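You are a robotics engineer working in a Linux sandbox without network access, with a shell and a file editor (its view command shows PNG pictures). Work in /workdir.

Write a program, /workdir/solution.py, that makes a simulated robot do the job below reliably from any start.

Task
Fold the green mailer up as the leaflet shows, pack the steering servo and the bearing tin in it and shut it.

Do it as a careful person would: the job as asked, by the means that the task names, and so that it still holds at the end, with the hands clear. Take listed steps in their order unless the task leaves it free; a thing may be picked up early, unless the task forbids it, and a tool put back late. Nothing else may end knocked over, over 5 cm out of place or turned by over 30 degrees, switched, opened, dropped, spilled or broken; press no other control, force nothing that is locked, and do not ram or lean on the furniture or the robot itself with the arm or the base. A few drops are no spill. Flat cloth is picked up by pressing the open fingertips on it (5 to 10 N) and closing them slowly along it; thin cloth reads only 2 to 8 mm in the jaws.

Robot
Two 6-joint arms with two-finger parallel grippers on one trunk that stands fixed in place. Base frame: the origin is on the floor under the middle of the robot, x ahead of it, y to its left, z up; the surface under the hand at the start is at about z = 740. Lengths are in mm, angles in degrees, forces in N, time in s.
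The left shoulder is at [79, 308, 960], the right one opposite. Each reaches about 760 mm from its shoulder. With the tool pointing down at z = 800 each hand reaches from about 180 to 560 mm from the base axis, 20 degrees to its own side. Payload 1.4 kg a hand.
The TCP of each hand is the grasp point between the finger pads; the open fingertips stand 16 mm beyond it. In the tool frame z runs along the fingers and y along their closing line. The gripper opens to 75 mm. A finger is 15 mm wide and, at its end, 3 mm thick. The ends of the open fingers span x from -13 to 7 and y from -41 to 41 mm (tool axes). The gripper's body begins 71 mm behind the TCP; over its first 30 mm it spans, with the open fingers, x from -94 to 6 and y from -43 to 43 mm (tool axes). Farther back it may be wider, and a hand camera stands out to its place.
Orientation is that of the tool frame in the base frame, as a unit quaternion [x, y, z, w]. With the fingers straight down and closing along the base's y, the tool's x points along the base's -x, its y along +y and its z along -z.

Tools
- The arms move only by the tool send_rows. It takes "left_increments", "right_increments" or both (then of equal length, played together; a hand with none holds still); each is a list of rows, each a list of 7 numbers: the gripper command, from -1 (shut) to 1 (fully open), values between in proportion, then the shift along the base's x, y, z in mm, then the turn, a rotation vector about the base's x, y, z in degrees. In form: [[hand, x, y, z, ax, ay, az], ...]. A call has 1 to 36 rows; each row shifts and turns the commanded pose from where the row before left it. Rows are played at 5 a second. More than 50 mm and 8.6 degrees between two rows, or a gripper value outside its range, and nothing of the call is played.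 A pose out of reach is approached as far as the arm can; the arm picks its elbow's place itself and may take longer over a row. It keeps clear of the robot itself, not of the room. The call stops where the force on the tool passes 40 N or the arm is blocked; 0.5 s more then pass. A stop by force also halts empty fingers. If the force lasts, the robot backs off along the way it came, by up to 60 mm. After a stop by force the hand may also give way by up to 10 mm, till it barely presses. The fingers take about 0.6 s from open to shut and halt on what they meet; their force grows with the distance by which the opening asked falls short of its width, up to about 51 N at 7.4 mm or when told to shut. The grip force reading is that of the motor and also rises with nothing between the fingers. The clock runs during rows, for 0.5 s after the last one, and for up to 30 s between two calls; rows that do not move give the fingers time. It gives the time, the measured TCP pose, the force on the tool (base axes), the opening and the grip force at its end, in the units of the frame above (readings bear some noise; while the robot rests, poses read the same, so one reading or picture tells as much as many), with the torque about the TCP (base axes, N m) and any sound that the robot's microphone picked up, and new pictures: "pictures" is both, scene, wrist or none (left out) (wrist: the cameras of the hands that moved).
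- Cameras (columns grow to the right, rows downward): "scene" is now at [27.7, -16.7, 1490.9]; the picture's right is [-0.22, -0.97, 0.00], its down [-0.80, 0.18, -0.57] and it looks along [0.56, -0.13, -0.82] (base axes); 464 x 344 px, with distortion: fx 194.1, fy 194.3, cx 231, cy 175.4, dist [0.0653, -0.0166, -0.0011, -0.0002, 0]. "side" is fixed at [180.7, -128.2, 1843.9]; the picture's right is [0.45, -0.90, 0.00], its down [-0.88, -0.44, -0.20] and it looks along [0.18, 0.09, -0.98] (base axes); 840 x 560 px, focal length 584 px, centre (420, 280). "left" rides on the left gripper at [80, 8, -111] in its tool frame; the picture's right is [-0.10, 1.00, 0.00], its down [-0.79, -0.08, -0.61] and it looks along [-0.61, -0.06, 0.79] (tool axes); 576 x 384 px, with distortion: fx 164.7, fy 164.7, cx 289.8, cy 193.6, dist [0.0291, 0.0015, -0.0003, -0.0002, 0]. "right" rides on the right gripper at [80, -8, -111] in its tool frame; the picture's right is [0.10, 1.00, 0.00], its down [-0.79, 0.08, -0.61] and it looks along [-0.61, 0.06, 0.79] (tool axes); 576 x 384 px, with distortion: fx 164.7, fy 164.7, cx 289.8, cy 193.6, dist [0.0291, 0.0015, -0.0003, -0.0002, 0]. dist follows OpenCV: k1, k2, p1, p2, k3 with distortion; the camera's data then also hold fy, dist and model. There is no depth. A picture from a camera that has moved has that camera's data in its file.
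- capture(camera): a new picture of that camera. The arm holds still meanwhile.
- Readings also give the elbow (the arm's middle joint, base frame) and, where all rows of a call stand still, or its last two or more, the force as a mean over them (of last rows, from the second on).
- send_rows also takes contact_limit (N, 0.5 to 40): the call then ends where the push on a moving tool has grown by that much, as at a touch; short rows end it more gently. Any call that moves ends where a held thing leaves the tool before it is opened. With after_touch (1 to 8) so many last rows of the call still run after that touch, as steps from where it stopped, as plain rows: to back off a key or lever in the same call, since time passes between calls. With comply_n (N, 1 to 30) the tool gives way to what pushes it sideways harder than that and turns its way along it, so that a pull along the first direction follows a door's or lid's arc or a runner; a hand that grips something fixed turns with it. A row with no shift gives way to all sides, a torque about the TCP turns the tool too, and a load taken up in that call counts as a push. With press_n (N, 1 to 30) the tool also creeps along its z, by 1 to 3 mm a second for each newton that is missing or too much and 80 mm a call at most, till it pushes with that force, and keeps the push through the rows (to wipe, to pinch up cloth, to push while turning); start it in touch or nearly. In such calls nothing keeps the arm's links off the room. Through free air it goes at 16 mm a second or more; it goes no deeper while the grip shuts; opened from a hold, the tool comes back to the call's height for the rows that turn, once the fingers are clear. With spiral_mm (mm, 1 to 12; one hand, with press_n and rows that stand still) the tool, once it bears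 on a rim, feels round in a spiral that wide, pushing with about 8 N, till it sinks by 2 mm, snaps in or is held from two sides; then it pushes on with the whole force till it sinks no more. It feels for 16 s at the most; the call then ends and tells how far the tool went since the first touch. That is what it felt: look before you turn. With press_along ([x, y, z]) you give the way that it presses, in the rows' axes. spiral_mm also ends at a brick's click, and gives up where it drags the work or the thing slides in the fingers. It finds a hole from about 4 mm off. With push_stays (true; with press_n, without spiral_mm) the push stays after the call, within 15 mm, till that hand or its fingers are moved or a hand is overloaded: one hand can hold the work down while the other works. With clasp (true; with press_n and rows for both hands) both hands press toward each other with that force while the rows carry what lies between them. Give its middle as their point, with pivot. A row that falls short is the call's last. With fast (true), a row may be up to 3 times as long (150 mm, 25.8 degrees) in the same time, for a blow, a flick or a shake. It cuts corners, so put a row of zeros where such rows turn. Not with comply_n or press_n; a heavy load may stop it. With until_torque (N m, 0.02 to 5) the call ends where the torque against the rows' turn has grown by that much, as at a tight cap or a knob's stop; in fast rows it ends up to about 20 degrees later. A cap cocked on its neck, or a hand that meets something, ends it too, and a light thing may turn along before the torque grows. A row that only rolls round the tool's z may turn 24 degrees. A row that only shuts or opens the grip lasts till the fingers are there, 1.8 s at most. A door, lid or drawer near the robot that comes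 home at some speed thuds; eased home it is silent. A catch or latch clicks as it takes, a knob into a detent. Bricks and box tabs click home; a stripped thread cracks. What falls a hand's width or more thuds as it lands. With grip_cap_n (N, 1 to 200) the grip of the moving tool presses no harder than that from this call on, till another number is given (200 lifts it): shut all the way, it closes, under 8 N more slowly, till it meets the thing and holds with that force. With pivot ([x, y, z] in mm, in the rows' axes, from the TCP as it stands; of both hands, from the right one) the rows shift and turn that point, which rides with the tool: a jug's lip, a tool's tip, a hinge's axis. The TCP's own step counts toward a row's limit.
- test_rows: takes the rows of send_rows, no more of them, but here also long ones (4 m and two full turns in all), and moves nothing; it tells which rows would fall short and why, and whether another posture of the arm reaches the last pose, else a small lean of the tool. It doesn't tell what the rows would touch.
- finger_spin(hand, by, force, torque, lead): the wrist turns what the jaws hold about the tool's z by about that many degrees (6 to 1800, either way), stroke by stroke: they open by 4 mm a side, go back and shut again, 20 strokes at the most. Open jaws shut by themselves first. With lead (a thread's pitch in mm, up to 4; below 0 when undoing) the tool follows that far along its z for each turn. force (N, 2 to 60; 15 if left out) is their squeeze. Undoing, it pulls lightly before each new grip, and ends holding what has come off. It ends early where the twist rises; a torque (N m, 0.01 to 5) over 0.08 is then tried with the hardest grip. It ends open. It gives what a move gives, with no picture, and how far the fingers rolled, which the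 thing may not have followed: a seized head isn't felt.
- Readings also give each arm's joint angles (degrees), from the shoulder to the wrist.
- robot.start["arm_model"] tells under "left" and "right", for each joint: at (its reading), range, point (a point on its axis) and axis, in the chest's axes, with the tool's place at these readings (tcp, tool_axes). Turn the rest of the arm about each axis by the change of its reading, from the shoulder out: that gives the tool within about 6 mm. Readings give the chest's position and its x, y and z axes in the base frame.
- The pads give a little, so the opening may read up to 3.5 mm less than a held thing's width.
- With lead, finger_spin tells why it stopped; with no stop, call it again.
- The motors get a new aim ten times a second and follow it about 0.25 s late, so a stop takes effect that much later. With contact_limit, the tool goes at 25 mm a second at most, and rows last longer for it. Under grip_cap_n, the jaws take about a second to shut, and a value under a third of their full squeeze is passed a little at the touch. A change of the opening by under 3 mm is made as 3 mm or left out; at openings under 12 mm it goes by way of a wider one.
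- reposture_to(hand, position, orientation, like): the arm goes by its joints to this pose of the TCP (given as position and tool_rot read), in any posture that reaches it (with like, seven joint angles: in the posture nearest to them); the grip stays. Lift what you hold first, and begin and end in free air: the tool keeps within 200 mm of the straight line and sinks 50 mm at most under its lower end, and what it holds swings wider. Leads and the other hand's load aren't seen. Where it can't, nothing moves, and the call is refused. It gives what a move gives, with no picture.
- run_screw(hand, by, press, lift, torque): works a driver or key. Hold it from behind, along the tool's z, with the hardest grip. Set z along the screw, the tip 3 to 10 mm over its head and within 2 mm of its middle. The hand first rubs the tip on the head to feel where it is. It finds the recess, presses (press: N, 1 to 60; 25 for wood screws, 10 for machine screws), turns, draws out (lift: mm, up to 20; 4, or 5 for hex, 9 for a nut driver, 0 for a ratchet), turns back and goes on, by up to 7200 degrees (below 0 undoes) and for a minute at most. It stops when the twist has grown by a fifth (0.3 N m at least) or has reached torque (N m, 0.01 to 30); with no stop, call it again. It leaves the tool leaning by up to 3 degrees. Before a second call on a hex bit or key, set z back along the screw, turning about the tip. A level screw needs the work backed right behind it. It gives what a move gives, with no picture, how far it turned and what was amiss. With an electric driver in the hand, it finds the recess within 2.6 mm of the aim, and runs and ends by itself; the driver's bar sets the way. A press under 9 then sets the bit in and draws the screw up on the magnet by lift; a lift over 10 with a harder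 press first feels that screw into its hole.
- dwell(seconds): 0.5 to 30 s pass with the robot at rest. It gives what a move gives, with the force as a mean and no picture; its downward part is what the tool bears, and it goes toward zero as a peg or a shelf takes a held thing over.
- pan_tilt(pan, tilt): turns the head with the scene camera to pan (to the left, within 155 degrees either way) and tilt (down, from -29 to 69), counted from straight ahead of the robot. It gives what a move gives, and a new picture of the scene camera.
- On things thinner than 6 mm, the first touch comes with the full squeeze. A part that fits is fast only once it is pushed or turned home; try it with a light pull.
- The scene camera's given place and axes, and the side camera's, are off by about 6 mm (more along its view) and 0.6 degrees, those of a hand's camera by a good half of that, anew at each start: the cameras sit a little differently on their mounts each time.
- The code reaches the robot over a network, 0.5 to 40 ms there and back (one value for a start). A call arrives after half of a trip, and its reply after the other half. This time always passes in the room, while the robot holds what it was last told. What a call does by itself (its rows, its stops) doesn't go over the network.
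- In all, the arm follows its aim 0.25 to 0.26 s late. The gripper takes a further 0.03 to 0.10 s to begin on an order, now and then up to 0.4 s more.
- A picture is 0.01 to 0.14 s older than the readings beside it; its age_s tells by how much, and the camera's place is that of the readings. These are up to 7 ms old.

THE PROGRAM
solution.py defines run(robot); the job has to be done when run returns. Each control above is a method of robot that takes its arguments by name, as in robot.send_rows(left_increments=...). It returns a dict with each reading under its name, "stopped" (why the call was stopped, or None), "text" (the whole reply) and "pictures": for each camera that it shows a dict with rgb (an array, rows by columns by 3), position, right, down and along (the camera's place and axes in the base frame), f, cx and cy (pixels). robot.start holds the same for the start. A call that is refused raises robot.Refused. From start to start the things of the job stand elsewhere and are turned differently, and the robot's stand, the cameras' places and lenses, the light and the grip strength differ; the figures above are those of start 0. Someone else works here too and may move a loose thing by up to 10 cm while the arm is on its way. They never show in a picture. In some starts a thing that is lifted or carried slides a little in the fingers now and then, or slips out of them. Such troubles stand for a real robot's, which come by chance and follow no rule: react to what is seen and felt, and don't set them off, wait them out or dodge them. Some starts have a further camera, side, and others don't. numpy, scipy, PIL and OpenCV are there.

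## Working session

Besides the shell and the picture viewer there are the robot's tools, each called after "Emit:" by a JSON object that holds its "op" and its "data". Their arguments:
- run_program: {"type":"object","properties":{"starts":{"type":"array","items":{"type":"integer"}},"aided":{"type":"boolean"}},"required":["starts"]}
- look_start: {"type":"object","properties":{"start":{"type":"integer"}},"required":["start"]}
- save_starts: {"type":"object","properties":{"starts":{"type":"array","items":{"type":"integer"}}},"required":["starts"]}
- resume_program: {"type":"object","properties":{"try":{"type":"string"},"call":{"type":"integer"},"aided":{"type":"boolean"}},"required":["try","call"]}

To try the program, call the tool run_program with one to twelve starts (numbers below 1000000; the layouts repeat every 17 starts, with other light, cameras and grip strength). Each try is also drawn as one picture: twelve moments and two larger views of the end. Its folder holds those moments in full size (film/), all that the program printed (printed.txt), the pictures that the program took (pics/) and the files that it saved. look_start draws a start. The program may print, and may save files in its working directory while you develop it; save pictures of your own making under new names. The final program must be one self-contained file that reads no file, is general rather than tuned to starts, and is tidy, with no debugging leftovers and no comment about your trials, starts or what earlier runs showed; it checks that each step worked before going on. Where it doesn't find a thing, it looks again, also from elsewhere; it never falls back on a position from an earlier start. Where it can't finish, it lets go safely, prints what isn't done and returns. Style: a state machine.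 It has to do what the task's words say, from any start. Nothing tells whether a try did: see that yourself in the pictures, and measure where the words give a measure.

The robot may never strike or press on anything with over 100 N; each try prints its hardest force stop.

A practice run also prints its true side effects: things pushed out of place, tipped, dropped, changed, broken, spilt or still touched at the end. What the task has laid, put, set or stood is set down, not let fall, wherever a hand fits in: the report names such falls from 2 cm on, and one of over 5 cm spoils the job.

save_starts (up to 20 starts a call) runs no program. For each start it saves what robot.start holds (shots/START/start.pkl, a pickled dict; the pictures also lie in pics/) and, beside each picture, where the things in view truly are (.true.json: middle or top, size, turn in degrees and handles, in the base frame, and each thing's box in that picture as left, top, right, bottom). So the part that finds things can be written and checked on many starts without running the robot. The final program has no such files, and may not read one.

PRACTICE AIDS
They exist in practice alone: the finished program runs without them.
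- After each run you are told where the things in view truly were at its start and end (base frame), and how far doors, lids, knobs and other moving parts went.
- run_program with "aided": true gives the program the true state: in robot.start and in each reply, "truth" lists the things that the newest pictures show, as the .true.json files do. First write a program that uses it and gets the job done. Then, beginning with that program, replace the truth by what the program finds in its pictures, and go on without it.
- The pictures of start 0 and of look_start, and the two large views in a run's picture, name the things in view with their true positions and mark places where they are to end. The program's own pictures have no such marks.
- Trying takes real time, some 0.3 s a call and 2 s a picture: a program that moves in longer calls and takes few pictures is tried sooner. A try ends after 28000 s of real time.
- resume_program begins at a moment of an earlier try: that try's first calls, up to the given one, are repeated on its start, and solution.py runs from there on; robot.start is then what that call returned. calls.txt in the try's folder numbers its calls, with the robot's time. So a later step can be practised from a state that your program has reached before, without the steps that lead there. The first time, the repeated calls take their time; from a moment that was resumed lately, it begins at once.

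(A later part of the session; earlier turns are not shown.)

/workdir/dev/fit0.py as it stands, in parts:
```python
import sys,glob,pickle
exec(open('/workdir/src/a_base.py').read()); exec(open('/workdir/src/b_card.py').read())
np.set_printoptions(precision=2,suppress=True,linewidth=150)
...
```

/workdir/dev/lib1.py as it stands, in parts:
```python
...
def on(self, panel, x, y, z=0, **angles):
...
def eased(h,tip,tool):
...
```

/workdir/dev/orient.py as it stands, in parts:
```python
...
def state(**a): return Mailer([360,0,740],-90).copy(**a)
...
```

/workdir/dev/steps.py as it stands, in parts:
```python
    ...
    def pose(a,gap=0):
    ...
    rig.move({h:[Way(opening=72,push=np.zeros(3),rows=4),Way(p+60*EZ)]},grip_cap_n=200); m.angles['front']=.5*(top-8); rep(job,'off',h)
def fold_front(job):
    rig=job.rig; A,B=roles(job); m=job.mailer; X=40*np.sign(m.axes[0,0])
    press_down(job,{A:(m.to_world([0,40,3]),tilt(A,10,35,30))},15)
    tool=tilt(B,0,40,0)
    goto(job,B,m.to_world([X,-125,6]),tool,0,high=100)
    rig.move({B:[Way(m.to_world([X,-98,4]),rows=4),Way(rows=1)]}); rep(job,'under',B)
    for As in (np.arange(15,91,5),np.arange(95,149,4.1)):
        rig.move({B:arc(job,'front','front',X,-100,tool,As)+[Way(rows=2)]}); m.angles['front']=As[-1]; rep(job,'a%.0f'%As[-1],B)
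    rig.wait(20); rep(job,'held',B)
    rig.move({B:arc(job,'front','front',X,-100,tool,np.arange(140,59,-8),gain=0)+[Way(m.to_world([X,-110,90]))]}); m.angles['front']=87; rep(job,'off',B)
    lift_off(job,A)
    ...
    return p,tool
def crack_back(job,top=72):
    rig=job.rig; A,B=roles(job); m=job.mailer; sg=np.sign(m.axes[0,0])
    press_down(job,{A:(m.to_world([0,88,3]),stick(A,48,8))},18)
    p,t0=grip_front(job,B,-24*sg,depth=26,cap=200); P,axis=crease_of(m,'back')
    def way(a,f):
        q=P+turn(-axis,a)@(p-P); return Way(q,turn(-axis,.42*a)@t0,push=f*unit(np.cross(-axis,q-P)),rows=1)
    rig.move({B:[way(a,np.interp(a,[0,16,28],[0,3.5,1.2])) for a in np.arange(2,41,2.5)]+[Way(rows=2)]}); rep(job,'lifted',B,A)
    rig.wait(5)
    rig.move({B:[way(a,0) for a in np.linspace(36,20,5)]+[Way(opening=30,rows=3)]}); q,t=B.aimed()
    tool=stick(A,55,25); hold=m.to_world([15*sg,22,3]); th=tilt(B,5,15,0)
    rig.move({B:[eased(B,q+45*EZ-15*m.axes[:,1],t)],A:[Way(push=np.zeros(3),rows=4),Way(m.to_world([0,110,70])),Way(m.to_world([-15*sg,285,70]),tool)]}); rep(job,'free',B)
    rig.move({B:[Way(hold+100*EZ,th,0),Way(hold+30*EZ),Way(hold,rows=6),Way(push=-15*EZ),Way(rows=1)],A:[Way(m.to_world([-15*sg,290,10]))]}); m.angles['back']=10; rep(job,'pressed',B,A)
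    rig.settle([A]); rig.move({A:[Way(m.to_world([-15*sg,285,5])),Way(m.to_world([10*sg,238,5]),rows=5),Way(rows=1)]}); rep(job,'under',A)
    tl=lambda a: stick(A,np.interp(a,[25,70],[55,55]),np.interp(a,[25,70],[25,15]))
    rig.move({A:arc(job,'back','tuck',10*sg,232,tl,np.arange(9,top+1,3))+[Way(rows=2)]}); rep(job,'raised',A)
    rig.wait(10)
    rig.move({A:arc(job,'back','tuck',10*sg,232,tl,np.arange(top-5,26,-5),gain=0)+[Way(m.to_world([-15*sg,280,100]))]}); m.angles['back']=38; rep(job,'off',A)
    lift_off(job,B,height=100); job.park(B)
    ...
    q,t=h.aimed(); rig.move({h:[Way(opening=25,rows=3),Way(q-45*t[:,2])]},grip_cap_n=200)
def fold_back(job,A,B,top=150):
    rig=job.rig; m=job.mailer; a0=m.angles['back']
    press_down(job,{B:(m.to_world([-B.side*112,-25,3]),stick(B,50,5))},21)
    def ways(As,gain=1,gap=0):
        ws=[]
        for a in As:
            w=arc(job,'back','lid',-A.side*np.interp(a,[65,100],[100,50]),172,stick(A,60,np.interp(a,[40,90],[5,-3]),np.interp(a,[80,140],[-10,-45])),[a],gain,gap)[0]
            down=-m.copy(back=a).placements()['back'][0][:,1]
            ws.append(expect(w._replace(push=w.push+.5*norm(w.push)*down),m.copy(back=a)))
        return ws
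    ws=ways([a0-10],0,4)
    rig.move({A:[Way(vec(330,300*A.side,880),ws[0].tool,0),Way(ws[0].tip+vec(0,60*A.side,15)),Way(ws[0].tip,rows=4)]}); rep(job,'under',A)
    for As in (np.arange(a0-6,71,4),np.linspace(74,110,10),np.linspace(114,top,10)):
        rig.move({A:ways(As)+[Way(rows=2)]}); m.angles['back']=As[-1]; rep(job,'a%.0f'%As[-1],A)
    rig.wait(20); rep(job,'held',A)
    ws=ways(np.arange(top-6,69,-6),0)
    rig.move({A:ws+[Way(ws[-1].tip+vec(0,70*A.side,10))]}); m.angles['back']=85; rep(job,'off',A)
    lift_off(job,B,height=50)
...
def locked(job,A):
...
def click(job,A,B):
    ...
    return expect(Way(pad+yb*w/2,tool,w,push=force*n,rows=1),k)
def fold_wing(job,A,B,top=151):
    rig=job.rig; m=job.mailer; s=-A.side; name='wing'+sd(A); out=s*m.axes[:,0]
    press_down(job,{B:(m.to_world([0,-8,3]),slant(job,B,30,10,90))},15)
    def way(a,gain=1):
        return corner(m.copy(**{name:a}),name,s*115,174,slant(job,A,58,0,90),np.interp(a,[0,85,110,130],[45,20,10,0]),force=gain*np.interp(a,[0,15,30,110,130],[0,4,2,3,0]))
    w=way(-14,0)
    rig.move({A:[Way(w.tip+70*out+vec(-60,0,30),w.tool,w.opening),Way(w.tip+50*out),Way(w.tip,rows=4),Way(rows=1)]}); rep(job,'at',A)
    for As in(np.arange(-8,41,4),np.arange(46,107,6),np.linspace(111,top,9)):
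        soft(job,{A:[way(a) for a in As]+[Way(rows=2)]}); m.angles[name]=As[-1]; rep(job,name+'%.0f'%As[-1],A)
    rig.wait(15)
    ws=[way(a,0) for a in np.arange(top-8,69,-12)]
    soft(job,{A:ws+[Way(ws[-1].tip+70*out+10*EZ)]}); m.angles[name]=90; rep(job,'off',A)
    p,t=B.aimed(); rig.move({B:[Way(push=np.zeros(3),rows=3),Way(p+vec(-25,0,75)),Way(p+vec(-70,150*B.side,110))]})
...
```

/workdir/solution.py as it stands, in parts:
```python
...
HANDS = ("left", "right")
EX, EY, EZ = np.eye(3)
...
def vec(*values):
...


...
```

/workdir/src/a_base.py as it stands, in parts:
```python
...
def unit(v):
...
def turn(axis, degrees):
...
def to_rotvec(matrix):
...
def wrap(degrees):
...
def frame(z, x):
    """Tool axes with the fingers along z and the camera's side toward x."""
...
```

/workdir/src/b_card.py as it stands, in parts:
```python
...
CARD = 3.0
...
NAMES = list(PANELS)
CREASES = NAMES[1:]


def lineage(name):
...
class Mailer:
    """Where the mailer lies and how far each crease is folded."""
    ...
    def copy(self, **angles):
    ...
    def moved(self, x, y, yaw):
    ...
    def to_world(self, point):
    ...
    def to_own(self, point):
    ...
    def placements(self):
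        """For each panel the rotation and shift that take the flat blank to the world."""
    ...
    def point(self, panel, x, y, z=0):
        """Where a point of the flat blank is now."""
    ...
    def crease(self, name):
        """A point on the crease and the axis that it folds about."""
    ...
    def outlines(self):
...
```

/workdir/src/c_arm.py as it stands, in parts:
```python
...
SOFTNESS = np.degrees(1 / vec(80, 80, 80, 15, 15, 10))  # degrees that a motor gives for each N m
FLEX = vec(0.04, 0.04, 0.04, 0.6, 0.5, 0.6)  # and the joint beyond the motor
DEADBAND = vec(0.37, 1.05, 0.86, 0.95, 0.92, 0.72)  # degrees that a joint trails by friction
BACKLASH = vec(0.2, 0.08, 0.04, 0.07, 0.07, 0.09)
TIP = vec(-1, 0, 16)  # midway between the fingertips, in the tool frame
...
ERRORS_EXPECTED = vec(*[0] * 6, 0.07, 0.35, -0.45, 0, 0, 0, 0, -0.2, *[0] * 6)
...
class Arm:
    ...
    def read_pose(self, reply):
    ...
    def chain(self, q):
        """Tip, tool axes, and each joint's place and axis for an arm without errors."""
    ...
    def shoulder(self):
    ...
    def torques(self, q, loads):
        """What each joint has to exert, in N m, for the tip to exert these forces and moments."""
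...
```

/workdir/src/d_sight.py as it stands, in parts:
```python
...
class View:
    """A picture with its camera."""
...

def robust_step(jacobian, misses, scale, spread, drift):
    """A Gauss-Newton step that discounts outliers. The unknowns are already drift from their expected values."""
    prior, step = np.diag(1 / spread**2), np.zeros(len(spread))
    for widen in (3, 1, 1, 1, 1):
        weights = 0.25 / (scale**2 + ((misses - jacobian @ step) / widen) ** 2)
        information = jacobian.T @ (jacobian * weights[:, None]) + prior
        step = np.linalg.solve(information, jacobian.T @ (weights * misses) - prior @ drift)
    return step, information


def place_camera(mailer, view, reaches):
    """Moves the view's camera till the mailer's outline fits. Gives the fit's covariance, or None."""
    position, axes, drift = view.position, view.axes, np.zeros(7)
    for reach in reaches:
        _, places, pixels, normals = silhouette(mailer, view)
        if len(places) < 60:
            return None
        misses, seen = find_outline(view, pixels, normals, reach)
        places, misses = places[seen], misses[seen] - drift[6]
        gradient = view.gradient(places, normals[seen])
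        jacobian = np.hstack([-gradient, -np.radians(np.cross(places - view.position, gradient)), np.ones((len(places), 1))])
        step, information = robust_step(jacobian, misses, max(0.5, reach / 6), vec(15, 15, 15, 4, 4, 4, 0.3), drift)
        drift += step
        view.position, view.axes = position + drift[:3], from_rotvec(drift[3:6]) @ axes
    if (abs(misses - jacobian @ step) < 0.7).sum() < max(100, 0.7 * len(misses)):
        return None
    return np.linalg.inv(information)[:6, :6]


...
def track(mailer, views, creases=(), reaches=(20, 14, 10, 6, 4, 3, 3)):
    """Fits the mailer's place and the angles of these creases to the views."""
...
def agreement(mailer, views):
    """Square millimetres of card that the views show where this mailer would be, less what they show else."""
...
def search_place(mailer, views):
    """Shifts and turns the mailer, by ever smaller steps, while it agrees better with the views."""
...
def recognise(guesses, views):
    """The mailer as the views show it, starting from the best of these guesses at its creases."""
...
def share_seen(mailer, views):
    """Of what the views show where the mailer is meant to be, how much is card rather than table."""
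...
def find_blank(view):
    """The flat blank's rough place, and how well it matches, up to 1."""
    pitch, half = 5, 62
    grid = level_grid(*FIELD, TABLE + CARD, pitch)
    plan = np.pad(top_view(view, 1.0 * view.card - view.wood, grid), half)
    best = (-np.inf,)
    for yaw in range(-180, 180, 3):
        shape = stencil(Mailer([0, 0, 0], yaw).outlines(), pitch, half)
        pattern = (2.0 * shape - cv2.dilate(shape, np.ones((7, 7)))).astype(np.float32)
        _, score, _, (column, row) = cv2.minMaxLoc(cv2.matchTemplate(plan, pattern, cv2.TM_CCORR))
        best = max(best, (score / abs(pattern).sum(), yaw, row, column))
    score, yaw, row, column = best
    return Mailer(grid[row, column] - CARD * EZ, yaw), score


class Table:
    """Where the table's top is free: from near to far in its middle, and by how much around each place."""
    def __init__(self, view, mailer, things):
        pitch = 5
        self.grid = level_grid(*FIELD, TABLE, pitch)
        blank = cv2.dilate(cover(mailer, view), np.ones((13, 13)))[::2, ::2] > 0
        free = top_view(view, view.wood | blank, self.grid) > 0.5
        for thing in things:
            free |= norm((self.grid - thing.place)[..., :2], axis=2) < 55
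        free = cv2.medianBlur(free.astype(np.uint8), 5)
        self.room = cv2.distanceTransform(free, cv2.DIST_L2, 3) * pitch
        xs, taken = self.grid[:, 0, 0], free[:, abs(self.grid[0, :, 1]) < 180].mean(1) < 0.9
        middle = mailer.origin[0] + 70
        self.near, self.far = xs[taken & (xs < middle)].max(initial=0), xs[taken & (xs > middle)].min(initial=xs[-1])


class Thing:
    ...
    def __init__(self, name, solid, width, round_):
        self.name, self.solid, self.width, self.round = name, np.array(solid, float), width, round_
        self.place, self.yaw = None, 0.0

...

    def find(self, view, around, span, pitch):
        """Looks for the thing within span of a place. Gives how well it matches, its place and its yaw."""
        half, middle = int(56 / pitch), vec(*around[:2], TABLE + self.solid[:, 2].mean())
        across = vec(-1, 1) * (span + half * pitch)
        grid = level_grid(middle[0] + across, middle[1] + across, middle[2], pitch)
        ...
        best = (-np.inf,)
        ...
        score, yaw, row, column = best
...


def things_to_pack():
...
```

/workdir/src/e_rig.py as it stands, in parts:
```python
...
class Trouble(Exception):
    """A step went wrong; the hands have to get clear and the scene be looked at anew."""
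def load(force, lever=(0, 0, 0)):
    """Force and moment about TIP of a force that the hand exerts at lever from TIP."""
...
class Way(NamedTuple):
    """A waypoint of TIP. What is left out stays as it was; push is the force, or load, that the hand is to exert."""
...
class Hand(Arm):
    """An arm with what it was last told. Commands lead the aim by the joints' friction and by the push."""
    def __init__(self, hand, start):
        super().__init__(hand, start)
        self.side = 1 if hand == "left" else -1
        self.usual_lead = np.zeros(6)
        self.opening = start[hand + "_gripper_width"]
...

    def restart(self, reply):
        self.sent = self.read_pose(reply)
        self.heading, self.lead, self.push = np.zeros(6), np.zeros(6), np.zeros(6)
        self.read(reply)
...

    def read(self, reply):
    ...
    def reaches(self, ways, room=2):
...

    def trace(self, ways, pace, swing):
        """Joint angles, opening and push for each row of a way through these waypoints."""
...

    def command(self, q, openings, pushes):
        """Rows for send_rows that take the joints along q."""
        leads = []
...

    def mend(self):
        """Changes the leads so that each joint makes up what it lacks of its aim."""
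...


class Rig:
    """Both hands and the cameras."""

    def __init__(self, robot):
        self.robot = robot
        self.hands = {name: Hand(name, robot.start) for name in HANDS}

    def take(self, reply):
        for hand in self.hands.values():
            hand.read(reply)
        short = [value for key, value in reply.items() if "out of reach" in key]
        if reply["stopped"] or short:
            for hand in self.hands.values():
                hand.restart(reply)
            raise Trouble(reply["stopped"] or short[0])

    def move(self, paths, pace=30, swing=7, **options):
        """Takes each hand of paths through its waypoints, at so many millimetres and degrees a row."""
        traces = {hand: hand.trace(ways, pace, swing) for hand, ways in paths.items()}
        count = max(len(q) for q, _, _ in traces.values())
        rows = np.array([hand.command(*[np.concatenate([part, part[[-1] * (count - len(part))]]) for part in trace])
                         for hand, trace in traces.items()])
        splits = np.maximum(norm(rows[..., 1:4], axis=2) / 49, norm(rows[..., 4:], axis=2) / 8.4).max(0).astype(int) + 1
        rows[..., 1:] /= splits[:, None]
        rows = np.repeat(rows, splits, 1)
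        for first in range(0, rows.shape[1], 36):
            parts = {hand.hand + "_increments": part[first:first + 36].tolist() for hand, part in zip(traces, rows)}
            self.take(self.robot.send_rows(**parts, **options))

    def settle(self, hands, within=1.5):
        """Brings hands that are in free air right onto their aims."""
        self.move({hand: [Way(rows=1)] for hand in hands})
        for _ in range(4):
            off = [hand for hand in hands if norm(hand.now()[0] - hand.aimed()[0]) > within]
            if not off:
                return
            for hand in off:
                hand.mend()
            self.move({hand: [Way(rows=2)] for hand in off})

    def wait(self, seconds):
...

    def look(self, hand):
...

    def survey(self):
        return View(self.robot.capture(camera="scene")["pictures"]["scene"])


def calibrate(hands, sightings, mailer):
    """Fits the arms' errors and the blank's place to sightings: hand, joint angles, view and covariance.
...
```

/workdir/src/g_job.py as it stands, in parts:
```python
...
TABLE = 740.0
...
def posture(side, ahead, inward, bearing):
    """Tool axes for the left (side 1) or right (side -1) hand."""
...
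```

View /workdir/tmp/a.png

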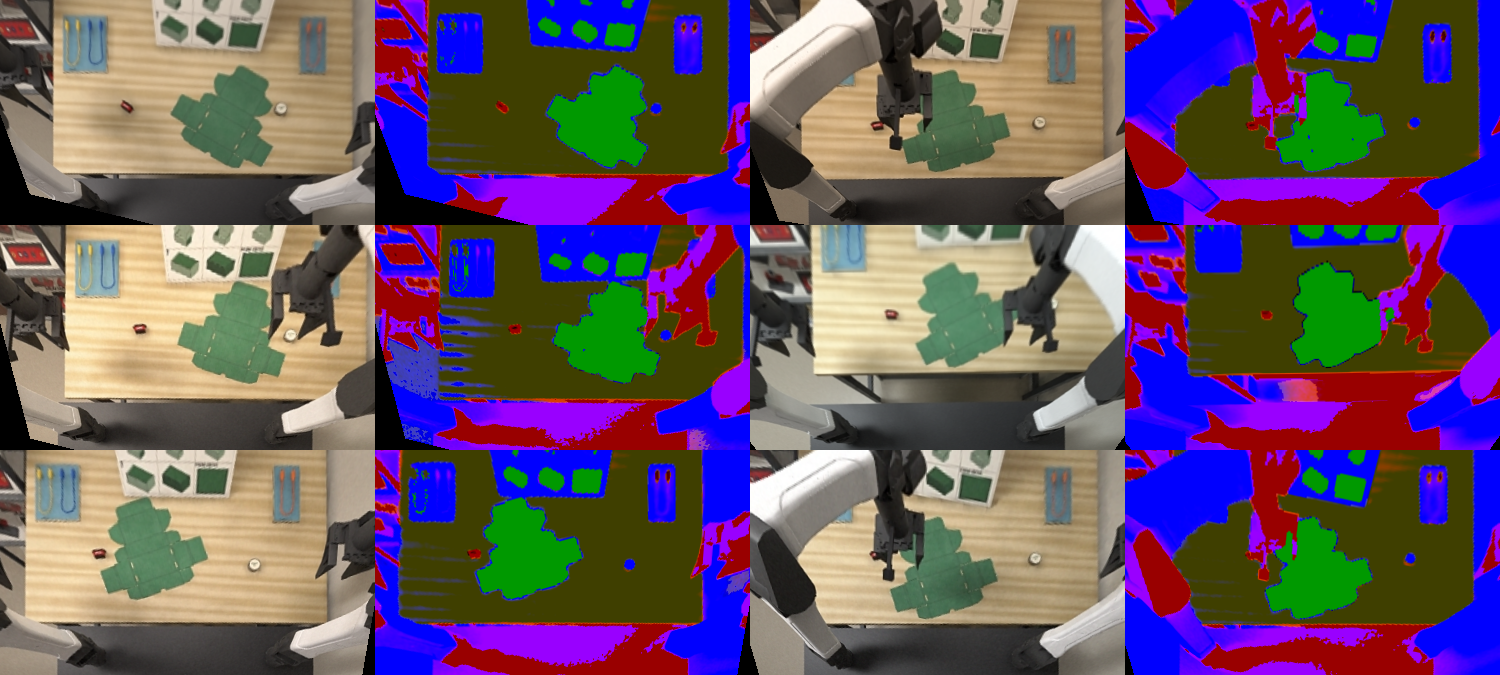

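```bash
cd /workdir && python3 - <<'E'
p='/workdir/src/d_sight.py'; s=open(p).read()
s=s.replace('''def place_camera(mailer, view, reaches):
    """Moves the view's camera till the mailer's outline fits. Gives the fit's covariance, or None."""
    position, axes, drift = view.position, view.axes, np.zeros(7)
''','''def place_camera(mailer, view, reaches, shift, tilt):
    """Moves the view's camera, by about shift and tilt, till the mailer's outline fits. Gives the covariance, or None."""
    position, axes, drift, spread = view.position, view.axes, np.zeros(7), np.repeat([shift, tilt, 0.3], [3, 3, 1])
''').replace("vec(15, 15, 15, 4, 4, 4, 0.3), drift","spread, drift")
open(p,'w').write(s)

p='/workdir/src/e_rig.py'; s=open(p).read()
s=s.replace('''        self.side = 1 if hand == "left" else -1
''','''        self.side, self.mark = (1, "L") if hand == "left" else (-1, "R")
''')
s=s.replace('''        self.sent = self.read_pose(reply)
        self.heading''','''        self.sent = *self.read_pose(reply), self.opening
        self.heading''')
s=s.replace('''    def trace(self, ways''','''    def eased(self, tip, tool, opening=None):
        """A waypoint whose fingers lean away from the shoulder as far as the arm needs to reach it."""
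        axis = np.cross(tip - self.points[0], EZ)
        ways = (Way(tip, turn(axis, angle) @ tool, opening) for angle in range(0, 45, 4))
        return next((way for way in ways if self.reaches([way], 7)), Way(tip, tool, opening))

    def trace(self, ways''')
a=s.index('        """Rows for send_rows that take'); b=s.index('    def mend(self)')
s=s[:a]+'''        """The poses to command for the joints to go along q."""
        leads = []
        for target in q:
            travel = target - self.aim
            self.heading = np.clip(self.heading + travel / 0.2, -1, 1)
            self.lead = self.usual_lead + (self.lead - self.usual_lead) * np.exp(-abs(travel) / 3)
            self.aim = target
            leads.append(self.lead + (DEADBAND + BACKLASH) * self.heading)
        commanded = np.clip(q + leads + (SOFTNESS + FLEX) * self.torques(q, pushes), self.limits[:, 0] + 0.7, self.limits[:, 1] - 0.7)
        self.opening, self.push = openings[-1], pushes[-1]
        return list(zip(*self.chain(commanded)[:2], openings))

    def rows(self, poses):
        """Rows for send_rows that lead through these commanded poses."""
        rows = []
        for tip, tool, opening in poses:
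            shift = tip - self.sent[0] - (tool - self.sent[1]) @ TIP
            rows.append([np.clip(opening / 37.5 - 1, -1, 1), *shift, *to_rotvec(tool @ self.sent[1].T)])
            self.sent = tip, tool, opening
        return rows

'''+s[b:]
a=s.index('class Rig:'); b=s.index('    def settle(self')
s=s[:a]+'''class Rig:
    """Both hands, the cameras and the microphone."""

    def __init__(self, robot):
        self.robot = robot
        self.hands = [Hand(name, robot.start) for name in HANDS]
        self.scene_camera, self.heard = None, ""

    def take(self, reply):
        self.heard += str(reply.get("heard", ""))
        for hand in self.hands:
            hand.read(reply)
        short = [value for key, value in reply.items() if "out of reach" in key]
        if reply["stopped"] or short:
            for hand in self.hands:
                hand.restart(reply)
            raise Trouble(reply["stopped"] or short[0])

    def move(self, paths, pace=30, swing=7, **options):
        """Takes each hand of paths through its waypoints, at so many millimetres and degrees a row."""
        traces = {hand: hand.trace(ways, pace, swing) for hand, ways in paths.items()}
        count = max(len(q) for q, _, _ in traces.values())
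        self.play({hand: hand.command(*[np.concatenate([part, part[[-1] * (count - len(part))]]) for part in trace])
                   for hand, trace in traces.items()}, **options)

    def play(self, plans, **options):
        """Sends commanded poses. Card that gives way in the jaws stops a call as a lost load does; it then goes on."""
        rows = np.array([hand.rows(poses) for hand, poses in plans.items()])
        splits = np.maximum(norm(rows[..., 1:4], axis=2) / 49, norm(rows[..., 4:], axis=2) / 8.4).max(0).astype(int) + 1
        rows[..., 1:] /= splits[:, None]
        rows, sources = np.repeat(rows, splits, 1), np.repeat(np.arange(len(splits)), splits)
        for first in range(0, len(sources), 36):
            parts = {hand.hand + "_increments": part[first:first + 36].tolist() for hand, part in zip(plans, rows)}
            reply = self.robot.send_rows(**parts, **options)
            if "left the tool" in (reply["stopped"] or ""):
                row = re.search(r"row (\\d+)", reply["stopped"])
                played = sources[min(first + int(row[1]) - 1, len(sources) - 1)] if row else -1
                return self.resume(reply, {hand: poses[played:] for hand, poses in plans.items()}, options)
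            self.take(reply)

    def resume(self, reply, plans, options):
        resting = {hand: [hand.sent] * 2 for hand in self.hands if hand not in plans}
        self.take({**reply, "stopped": None})
        for hand in self.hands:
            hand.sent = *hand.read_pose(reply), hand.opening
        if resting:
            self.play(resting)
        self.play(plans, **options)

'''+s[b:]
s=s.replace('''        return View(self.robot.capture(camera="scene")["pictures"]["scene"])
''','''        view = View(self.robot.capture(camera="scene")["pictures"]["scene"])
        view.position, view.axes = self.scene_camera or (view.position, view.axes)
        return view

    def aim_head(self, pan, tilt):
        self.scene_camera = None
        self.take(self.robot.pan_tilt(pan=pan, tilt=tilt))
''')
open(p,'w').write(s)
E
rm src/g_job.py
cat > src/f_bench.py <<'E'
# ------------------------------------------------------------------ what all steps share

RELAXED = np.zeros(3)
FULL_GRIP = 200


def stand_off(tool, normal):
    """How far the shut fingertips reach from TIP along a normal."""
    return 6 * abs(tool[:, 0] @ normal) + 3 * abs(tool[:, 1] @ normal)


def toward(axis, way):
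    """The axis or its opposite, whichever points along the way."""
    return axis if axis @ way > 0 else -axis


class Bench:
    """The rig, what is known of the table and the things on it, and the moves that all steps are made of."""

    def __init__(self, robot):
        self.rig = Rig(robot)
        self.left, self.right = self.hands = self.rig.hands
        self.mailer, self.table, self.things = None, None, things_to_pack()

    def other(self, hand):
        return self.right if hand is self.left else self.left

    def lid_side(self):
        """The hand that the lid points to while the mailer lies sideways."""
        return self.left if self.mailer.axes[1, 1] > 0 else self.right

    def outward(self, hand):
        """The way from the box to a hand's side, while the lid is at the back."""
        return -hand.side * self.mailer.axes[:, 0]

    def lean(self, hand, inward, ahead, bearing):
        """A posture that is square to the mailer."""
        return turn(EZ, (self.mailer.yaw + 45) % 90 - 45) @ posture(hand.side, inward, ahead, bearing)

    def go(self, hand, *ways, **options):
        self.rig.move({hand: ways}, **options)

    def withdraw(self, goals):
        """Draws each hand back along its fingers, then out to its side, then to its goal."""
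        paths = {}
        for hand, goal in goals.items():
            tip, tool = hand.aimed()
            clear = tip - tool[:, 2] * np.clip((TABLE + 80 - tip[2]) / max(-tool[2, 2], 0.1), 0, 130)
            aside = vec(min(clear[0], goal.tip[0]), goal.tip[1], max(clear[2], goal.tip[2] - 30))
            paths[hand] = [hand.eased(clear, tool), hand.eased(aside, tool), goal, Way(rows=2)]
            paths[hand].insert(0, Way(push=RELAXED))
        self.rig.move(paths, pace=40, grip_cap_n=FULL_GRIP)

    def park(self, *hands):
        """Takes hands out of the scene camera's view of the table."""
        self.withdraw({hand: Way(vec(240, 440 * hand.side, TABLE + 210), posture(hand.side, 0, 0, 0)) for hand in hands})

    def stand_by(self, *hands):
        """Takes hands to where their cameras see all of the mailer."""
        m, goals = self.mailer, {}
        for hand in hands:
            out = 230 + 70 * max(0, hand.side * m.axes[1, 1])
            spot = vec(np.clip(m.origin[0] - 20, 310, 420), m.origin[1] + hand.side * out, TABLE + 130)
            goals[hand] = Way(spot, posture(hand.side, 25, 15, 0))
        self.withdraw(goals)

    def observe(self, hands, *earlier):
        """Finds the mailer's place and creases anew. Gives the scene camera's view."""
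        self.stand_by(*hands)
        views = [self.rig.survey()] + [self.rig.look(hand) for hand in hands]
        found = recognise([self.mailer, *earlier], views)
        if share_seen(found, views) < 0.93:
            raise Trouble("the mailer doesn't look as expected")
        self.mailer = found
        return views[0]

    def confirm(self, hand):
        """Checks with a hand's camera that the mailer still lies where it was seen."""
        views = [self.rig.look(hand)]
        found = search_place(self.mailer, views)
        gain = agreement(found, views) - agreement(self.mailer, views)
        if gain > 1500 and norm(found.origin - self.mailer.origin) + 2 * abs(found.yaw - self.mailer.yaw) > 10:
            raise Trouble("the mailer has moved")

    def approach(self, hand, tip, tool, opening):
        """Turns the hand where it stands, then brings it in."""
        self.go(hand, hand.eased(hand.aimed()[0], tool, opening), hand.eased(tip, tool), Way(rows=2), pace=40)

    def descend(self, hand, tip, tool, run_up):
        """Comes down from above and along the fingers to a place just short of a touch."""
        self.go(hand, Way(tip - run_up * tool[:, 2], tool), Way(tip, rows=4), Way(rows=1))
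        self.rig.settle([hand])

    def press(self, hand, spot, tool, force, check=True):
        """Holds the card down at a spot with shut fingers."""
        self.approach(hand, spot + 85 * EZ, tool, 0)
        if check:
            self.confirm(hand)
        self.go(hand, Way(spot + 8 * EZ, tool, rows=5), Way(rows=1))
        self.rig.settle([hand], 2.5)
        self.go(hand, Way(spot, rows=2), Way(push=-force * EZ), Way(rows=1))

    def lift_off(self, hand, height):
        tip, tool = hand.aimed()
        self.go(hand, Way(push=RELAXED, rows=4), Way(tip + 8 * EZ, rows=2), hand.eased(tip + height * EZ, tool))

    def grip_front(self, hand, x, depth, tool, opening=40, upright=False, cap=FULL_GRIP, check=True):
        """Takes the front wall by its faces, and sets it upright if asked. Gives the place of the grip."""
        m = self.mailer
        spot = m.point("front", x, depth - 113, CARD / 2)
        above = spot - (depth + 14) * tool[:, 2]
        self.approach(hand, vec(*(above - 25 * tool[:, 2])[:2], TABLE + 100), tool, opening)
        if check:
            self.confirm(hand)
        self.descend(hand, above, tool, 25)
        if upright:
            m.angles["front"] = 88
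        held = m.point("front", x, depth - 113, CARD / 2)
        self.go(hand, Way(spot, rows=4), Way(held, opening=0, rows=3), Way(rows=3), grip_cap_n=cap)
        if not 1 < hand.width < 9:
            raise Trouble("the front wall isn't in the jaws")
        return held

    def release_front(self, hand):
        tip, tool = hand.aimed()
        self.go(hand, Way(push=RELAXED, rows=2), Way(opening=18, rows=3), Way(tip - 40 * tool[:, 2]), grip_cap_n=FULL_GRIP)

    def behind(self, crease, angle, panel, x, y, tool, effort=1, gap=0):
        """A waypoint with the shut fingers on a panel's outer face, pushing a crease to that angle."""
        m = self.mailer.copy(**{crease: angle})
        spot, normal, (pivot, axis) = m.point(panel, x, y), m.normal(panel), m.crease(crease)
        tip = spot - normal * (stand_off(tool, normal) + gap)
        tip[2] = max(tip[2], TABLE + 1 + stand_off(tool, EZ))
        moment = CREASE_LENGTHS[crease.rstrip("RL")] * 1.3 * np.radians(0.45 * angle + 4)
        return Way(tip, tool, push=effort * normal * moment / (np.cross(spot - pivot, normal) @ axis), rows=1)

    def tipping(self, crease, tip, tool, follow):
        """Waypoints, by angle and force, that tip the box about a crease whose panel is held down."""
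        pivot, axis = self.mailer.crease(crease)

        def way(angle, force):
            lever = turn(-axis, angle) @ (tip - pivot)
            return Way(pivot + lever, turn(-axis, follow * angle) @ tool, push=force * unit(np.cross(-axis, lever)), rows=1)
        return way


E
cat > src/g_flat.py <<'E'
# ------------------------------------------------------------------ steps: getting ready

# Where a hand looks at the blank from: ahead of, outward of and above its middle, and its posture.
LOOKOUTS = [(-40, 60, 150, 0, 0, 30), (-20, -30, 80, 17, 6, 70), (-60, 120, 80, 39, 6, 90),
            (0, 130, 90, 42, 0, 0), (-70, 100, 100, -17, 6, -20), (-70, 0, 80, 6, 39, 30),
            (10, 40, 120, -11, 17, 110), (20, 120, 150, 27, 31, 120), (-30, 70, 70, 11, 11, 50)]


class Layout(Bench):
    """Learning how the arms truly stand, and putting the mailer where it is worked on."""

    def learn(self):
        """Fits the arms' errors and the scene camera to views of the flat blank."""
        self.park(*self.hands)
        self.rig.aim_head(0, 62)
        scene = self.rig.survey()
        blank, match = find_blank(scene)
        if match < 0.6:
            raise Trouble("the flat mailer isn't in sight")
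        blank, sightings = track(blank, [scene]), []
        for hand in self.hands:
            hand.errors = ERRORS_EXPECTED.copy()
        for hand in self.hands:
            self.sight_blank(hand, blank, sightings)
        scene = self.rig.survey()
        later = track(search_place(blank, [scene]), [scene])
        if norm(later.origin - blank.origin) + 2 * abs(later.yaw - blank.yaw) > 4:
            raise Trouble("the mailer has moved")
        mailer, miss = calibrate(self.hands, sightings, blank)
        if miss > 3 or place_camera(mailer, scene, (10, 6, 4, 3, 3), 9, 0.7) is None:
            raise Trouble("the views of the mailer don't agree")
        self.rig.scene_camera = scene.position, scene.axes
        for thing in self.things:
            thing.spot(scene, vec(450, 0), 600, 4)
        self.mailer, self.table = mailer, Table(scene, mailer, self.things)

    def sight_blank(self, hand, blank, sightings):
        estimate, count = calibrate(self.hands, sightings, blank)[0] if sightings else blank, 0
        for ahead, out, up, *lean in LOOKOUTS:
            spot = vec(np.clip(blank.origin[0], 330, 450) + ahead, blank.origin[1] + hand.side * out, TABLE + up)
            way = Way(spot, posture(hand.side, *lean), 75)
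            if not hand.reaches([way], 10):
                continue
            self.go(hand, way, Way(rows=2), pace=45)
            view = self.rig.look(hand)
            view.position = blank.to_world(estimate.to_own(view.position))
            view.axes = blank.axes @ estimate.axes.T @ view.axes
            covariance = place_camera(blank, view, (28, 20, 14, 10, 6, 4, 3, 3), 15, 4)
            if covariance is not None:
                sightings.append((hand, hand.angles, view, covariance))
                count += 1
                if count == 2:
                    estimate, _ = calibrate(self.hands, sightings, blank)
        self.park(hand)
        if count < 5:
            raise Trouble(f"the {hand.hand} camera had too few good views of the mailer")

    def work_place(self, yaw, ahead, depth):
        """The mailer before the robot at that yaw: on the table, and depth short of what stands behind it."""
        x = min(max(ahead, self.table.near + 65), self.table.far - depth)
        return Mailer([x, 0, self.mailer.origin[2]], yaw, self.mailer.angles)

    def sideways(self):
        """Where the blank is to lie for its first creases, as far as there is room to turn it there."""
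        m = self.mailer
        by = wrap((0 if m.axes[1, 1] > 0 else 180) - m.yaw)
        swept = max(np.vstack(m.moved(0, 0, share * by).outlines())[:, 0].max() for share in np.linspace(0, 1, 10))
        return self.work_place(m.yaw + by, 355, swept - m.origin[0] + 20)

    def slide(self):
        """Drags the flat blank under a fingertip."""
        m = self.mailer
        hand, way = self.left if m.origin[1] > 0 else self.right, self.sideways().origin - m.origin
        spot = m.origin + vec(np.clip(300 - m.origin[0], -30, 40), 0, CARD)
        self.press(hand, spot, posture(hand.side, 20, 15, 70), 9)
        self.go(hand, Way(push=9 * (0.55 * unit(way) - EZ), rows=2), Way(spot + 1.2 * way + 8 * unit(way)), Way(rows=1), pace=10)
        self.mailer = m.moved(*way[:2], 0)
        self.lift_off(hand, 60)

    def spin(self):
        """Pins the flat blank in its middle and pushes it round by the edge of a side flap."""
        m, goal = self.mailer, self.sideways()
        by, flap = goal.yaw - m.yaw, np.sign(goal.axes[0, 0])
        pusher = self.right if by > 0 else self.left
        pin, edge = self.other(pusher), -flap * np.sign(by)

        def way(angle, gap=0):
            turned = m.moved(0, 0, angle)
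            spot, normal = turned.to_world([172 * flap, 50.2 * edge, 0]), edge * turned.axes[:, 1]
            tool = posture(pusher.side, 0, np.interp(spot[0], [330, 400, 550], [-5, 0, 33]), 50)
            tip = spot + normal * (stand_off(tool, normal) + gap) + stand_off(tool, EZ) * EZ
            return Way(tip, tool, push=-2 * EZ - 2.5 * normal * (gap == 0), rows=1)

        self.press(pin, m.origin + CARD * EZ, posture(pin.side, 45, 0, 50), 5)
        first = way(0, 12)
        self.approach(pusher, first.tip + 70 * EZ, first.tool, 0)
        self.descend(pusher, first.tip + 6 * EZ, first.tool, 20)
        self.go(pusher, first._replace(rows=3), *map(way, np.linspace(0, by, int(abs(by) / 3) + 3)), Way(rows=2))
        self.mailer = m.moved(0, 0, by)
        self.go(pusher, Way(way(by, 10).tip + 10 * EZ, push=RELAXED, rows=3))
        self.lift_off(pin, 60)

    def shift(self, goal):
        """Moves the mailer by its upright front wall."""
        m = self.mailer
        by, way = wrap(goal.yaw - m.yaw), goal.origin - m.origin
        hand = self.lid_side() if abs(m.axes[1, 1]) > 0.4 else self.left if m.origin[1] > -20 else self.right
        tool = self.over_front(hand, 12)
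        grip = m.to_own(self.grip_front(hand, 22 * hand.side, 18, tool, opening=30, cap=25))
        poses = [m.moved(*share * way[:2], share * by) for share in np.linspace(0, 1, int(max(abs(by) / 4, norm(way) / 12)) + 3)]
        self.go(hand, *[Way(pose.to_world(grip), pose.axes @ m.axes.T @ tool, rows=1) for pose in poses], Way(rows=2))
        self.rig.settle([hand], 3)
        self.mailer = poses[-1]
        self.release_front(hand)

    def over_front(self, hand, slope):
        """Tool axes that straddle the front wall, the fingers sloping away from the shoulder."""
        along = toward(self.mailer.axes[:, 0], self.mailer.origin - hand.points[0])
        return frame(along * np.tan(np.radians(slope)) - EZ, -along)


E
cat > src/h_fold.py <<'E'
# ------------------------------------------------------------------ steps: folding
# A crease holds stiffly till it cracks, and then springs back by about two fifths. So each one is
# cracked first, then folded far beyond its angle and held there for a while.

class Folding(Layout):
    """The front and back walls, the ears and the rolled side walls."""

    def crack_front(self):
        """Pinches the front wall between its edge and the base, and rocks the hand to bend it up."""
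        m, hand = self.mailer, self.lid_side()
        x, axis, inward = -35 * np.sign(m.axes[0, 0]), -m.axes[:, 0], m.axes[:, 1]

        def pinch(angle, gap=0):
            heel = m.to_world([x, np.interp(angle, [12, 25], [-49, -52]), 2.5])
            edge = m.copy(front=angle).point("front", x, -113 - gap)
            return (heel + edge) / 2, frame(toward(np.cross(axis, edge - heel), -EZ), x * m.axes[:, 0]), (heel - edge) / 2

        def rocked(angle):
            tip, tool, to_heel = pinch(angle)
            lift = np.interp(angle, [0, 17, 25, 35], [0, 6, 5, 2.5])
            push = load(-(22 + lift) * EZ, to_heel) + load(lift * turn(axis, angle) @ EZ + 5 * inward, -to_heel)
            return Way(tip, tool, push=push, rows=1)

        tip, tool, to_heel = pinch(0, 6)
        self.approach(hand, tip + 70 * EZ, tool, 70)
        self.confirm(hand)
        self.descend(hand, tip + 8 * EZ, tool, 20)
        self.go(hand, Way(tip, rows=2), Way(push=load(-7 * EZ, 0.3 * to_heel)), Way(rows=1))
        tip, tool, to_heel = pinch(0)
        self.go(hand, Way(tip, tool, 58, rows=4), Way(rows=2), Way(push=load(-22 * EZ, 0.8 * to_heel) + load(5 * inward), rows=4), grip_cap_n=5)
        self.go(hand, Way(opening=45, rows=1), Way(rows=3), *map(rocked, range(2, 41, 4)), grip_cap_n=15)
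        self.go(hand, Way(opening=72, push=RELAXED, rows=4), Way(hand.aimed()[0] + 60 * EZ), grip_cap_n=FULL_GRIP)
        m.angles["front"] = 10

    def fold_front(self):
        m, holder = self.mailer, self.lid_side()
        hand, x = self.other(holder), 40 * np.sign(m.axes[0, 0])
        tool = self.lean(hand, 40, 0, 0)
        self.press(holder, m.to_world([0, 40, CARD]), self.lean(holder, 35, 10, 30), 15)
        self.approach(hand, m.to_world([x, -151, 90]), tool, 0)
        self.descend(hand, m.to_world([x, -125, 6]), tool, 40)
        self.go(hand, Way(m.to_world([x, -98, 4]), rows=4), Way(rows=1))
        self.go(hand, *[self.behind("front", a, "front", x, -100, tool) for a in np.linspace(15, 148, 30)], Way(rows=2))
        self.rig.wait(20)
        m.angles["front"] = 85
        self.go(hand, *[self.behind("front", a, "front", x, -100, tool, 0) for a in range(140, 59, -8)], Way(m.to_world([x, -110, 90])))
        self.lift_off(holder, 80)

    def crack_back(self):
        """Holds the back wall down and tips the base up by the front wall."""
        m, holder = self.mailer, self.lid_side()
        hand = self.other(holder)
        tool = self.over_front(hand, 0)
        self.press(holder, m.to_world([0, 88, CARD]), self.lean(holder, 48, 9, -8), 18)
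        grip = self.grip_front(hand, -24 * np.sign(m.axes[0, 0]), 26, tool, check=False)
        way = self.tipping("back", grip, tool, 0.42)
        self.go(hand, *[way(a, np.interp(a, [0, 16, 28], [0, 3.5, 1.2])) for a in np.arange(2, 41, 2.5)], Way(rows=2))
        self.rig.wait(5)
        self.go(hand, *[way(a, 0) for a in np.linspace(36, 20, 5)], Way(opening=30, rows=3))
        tip, tool = hand.aimed()
        self.rig.move({hand: [hand.eased(tip + 45 * EZ - 15 * m.axes[:, 1], tool)],
                       holder: [Way(push=RELAXED, rows=4), Way(m.to_world([0, 110, 70]))]})
        self.cracked.add("back")

    def raise_back(self):
        """Holds the base down, which lifts the cracked lid, and raises the lid from under its far end."""
        m, hand = self.mailer, self.lid_side()
        holder, far = self.other(hand), np.sign(m.axes[0, 0])

        def way(angle, effort=1):
            share = np.interp(angle, [25, 70], [0, 1])
            return self.behind("back", angle, "tuck", 10 * far, 232, self.lean(hand, 52 + 2 * share, 31 - 11 * share, 10 * share - 25), effort)

        self.cracked.discard("back")
        self.press(holder, m.to_world([15 * far, 22, CARD]), self.lean(holder, 15, 5, 0), 15)
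        self.approach(hand, m.to_world([-15 * far, 295, 70]), way(0).tool, 0)
        self.go(hand, Way(m.to_world([-15 * far, 290, 10])), Way(rows=1))
        self.rig.settle([hand])
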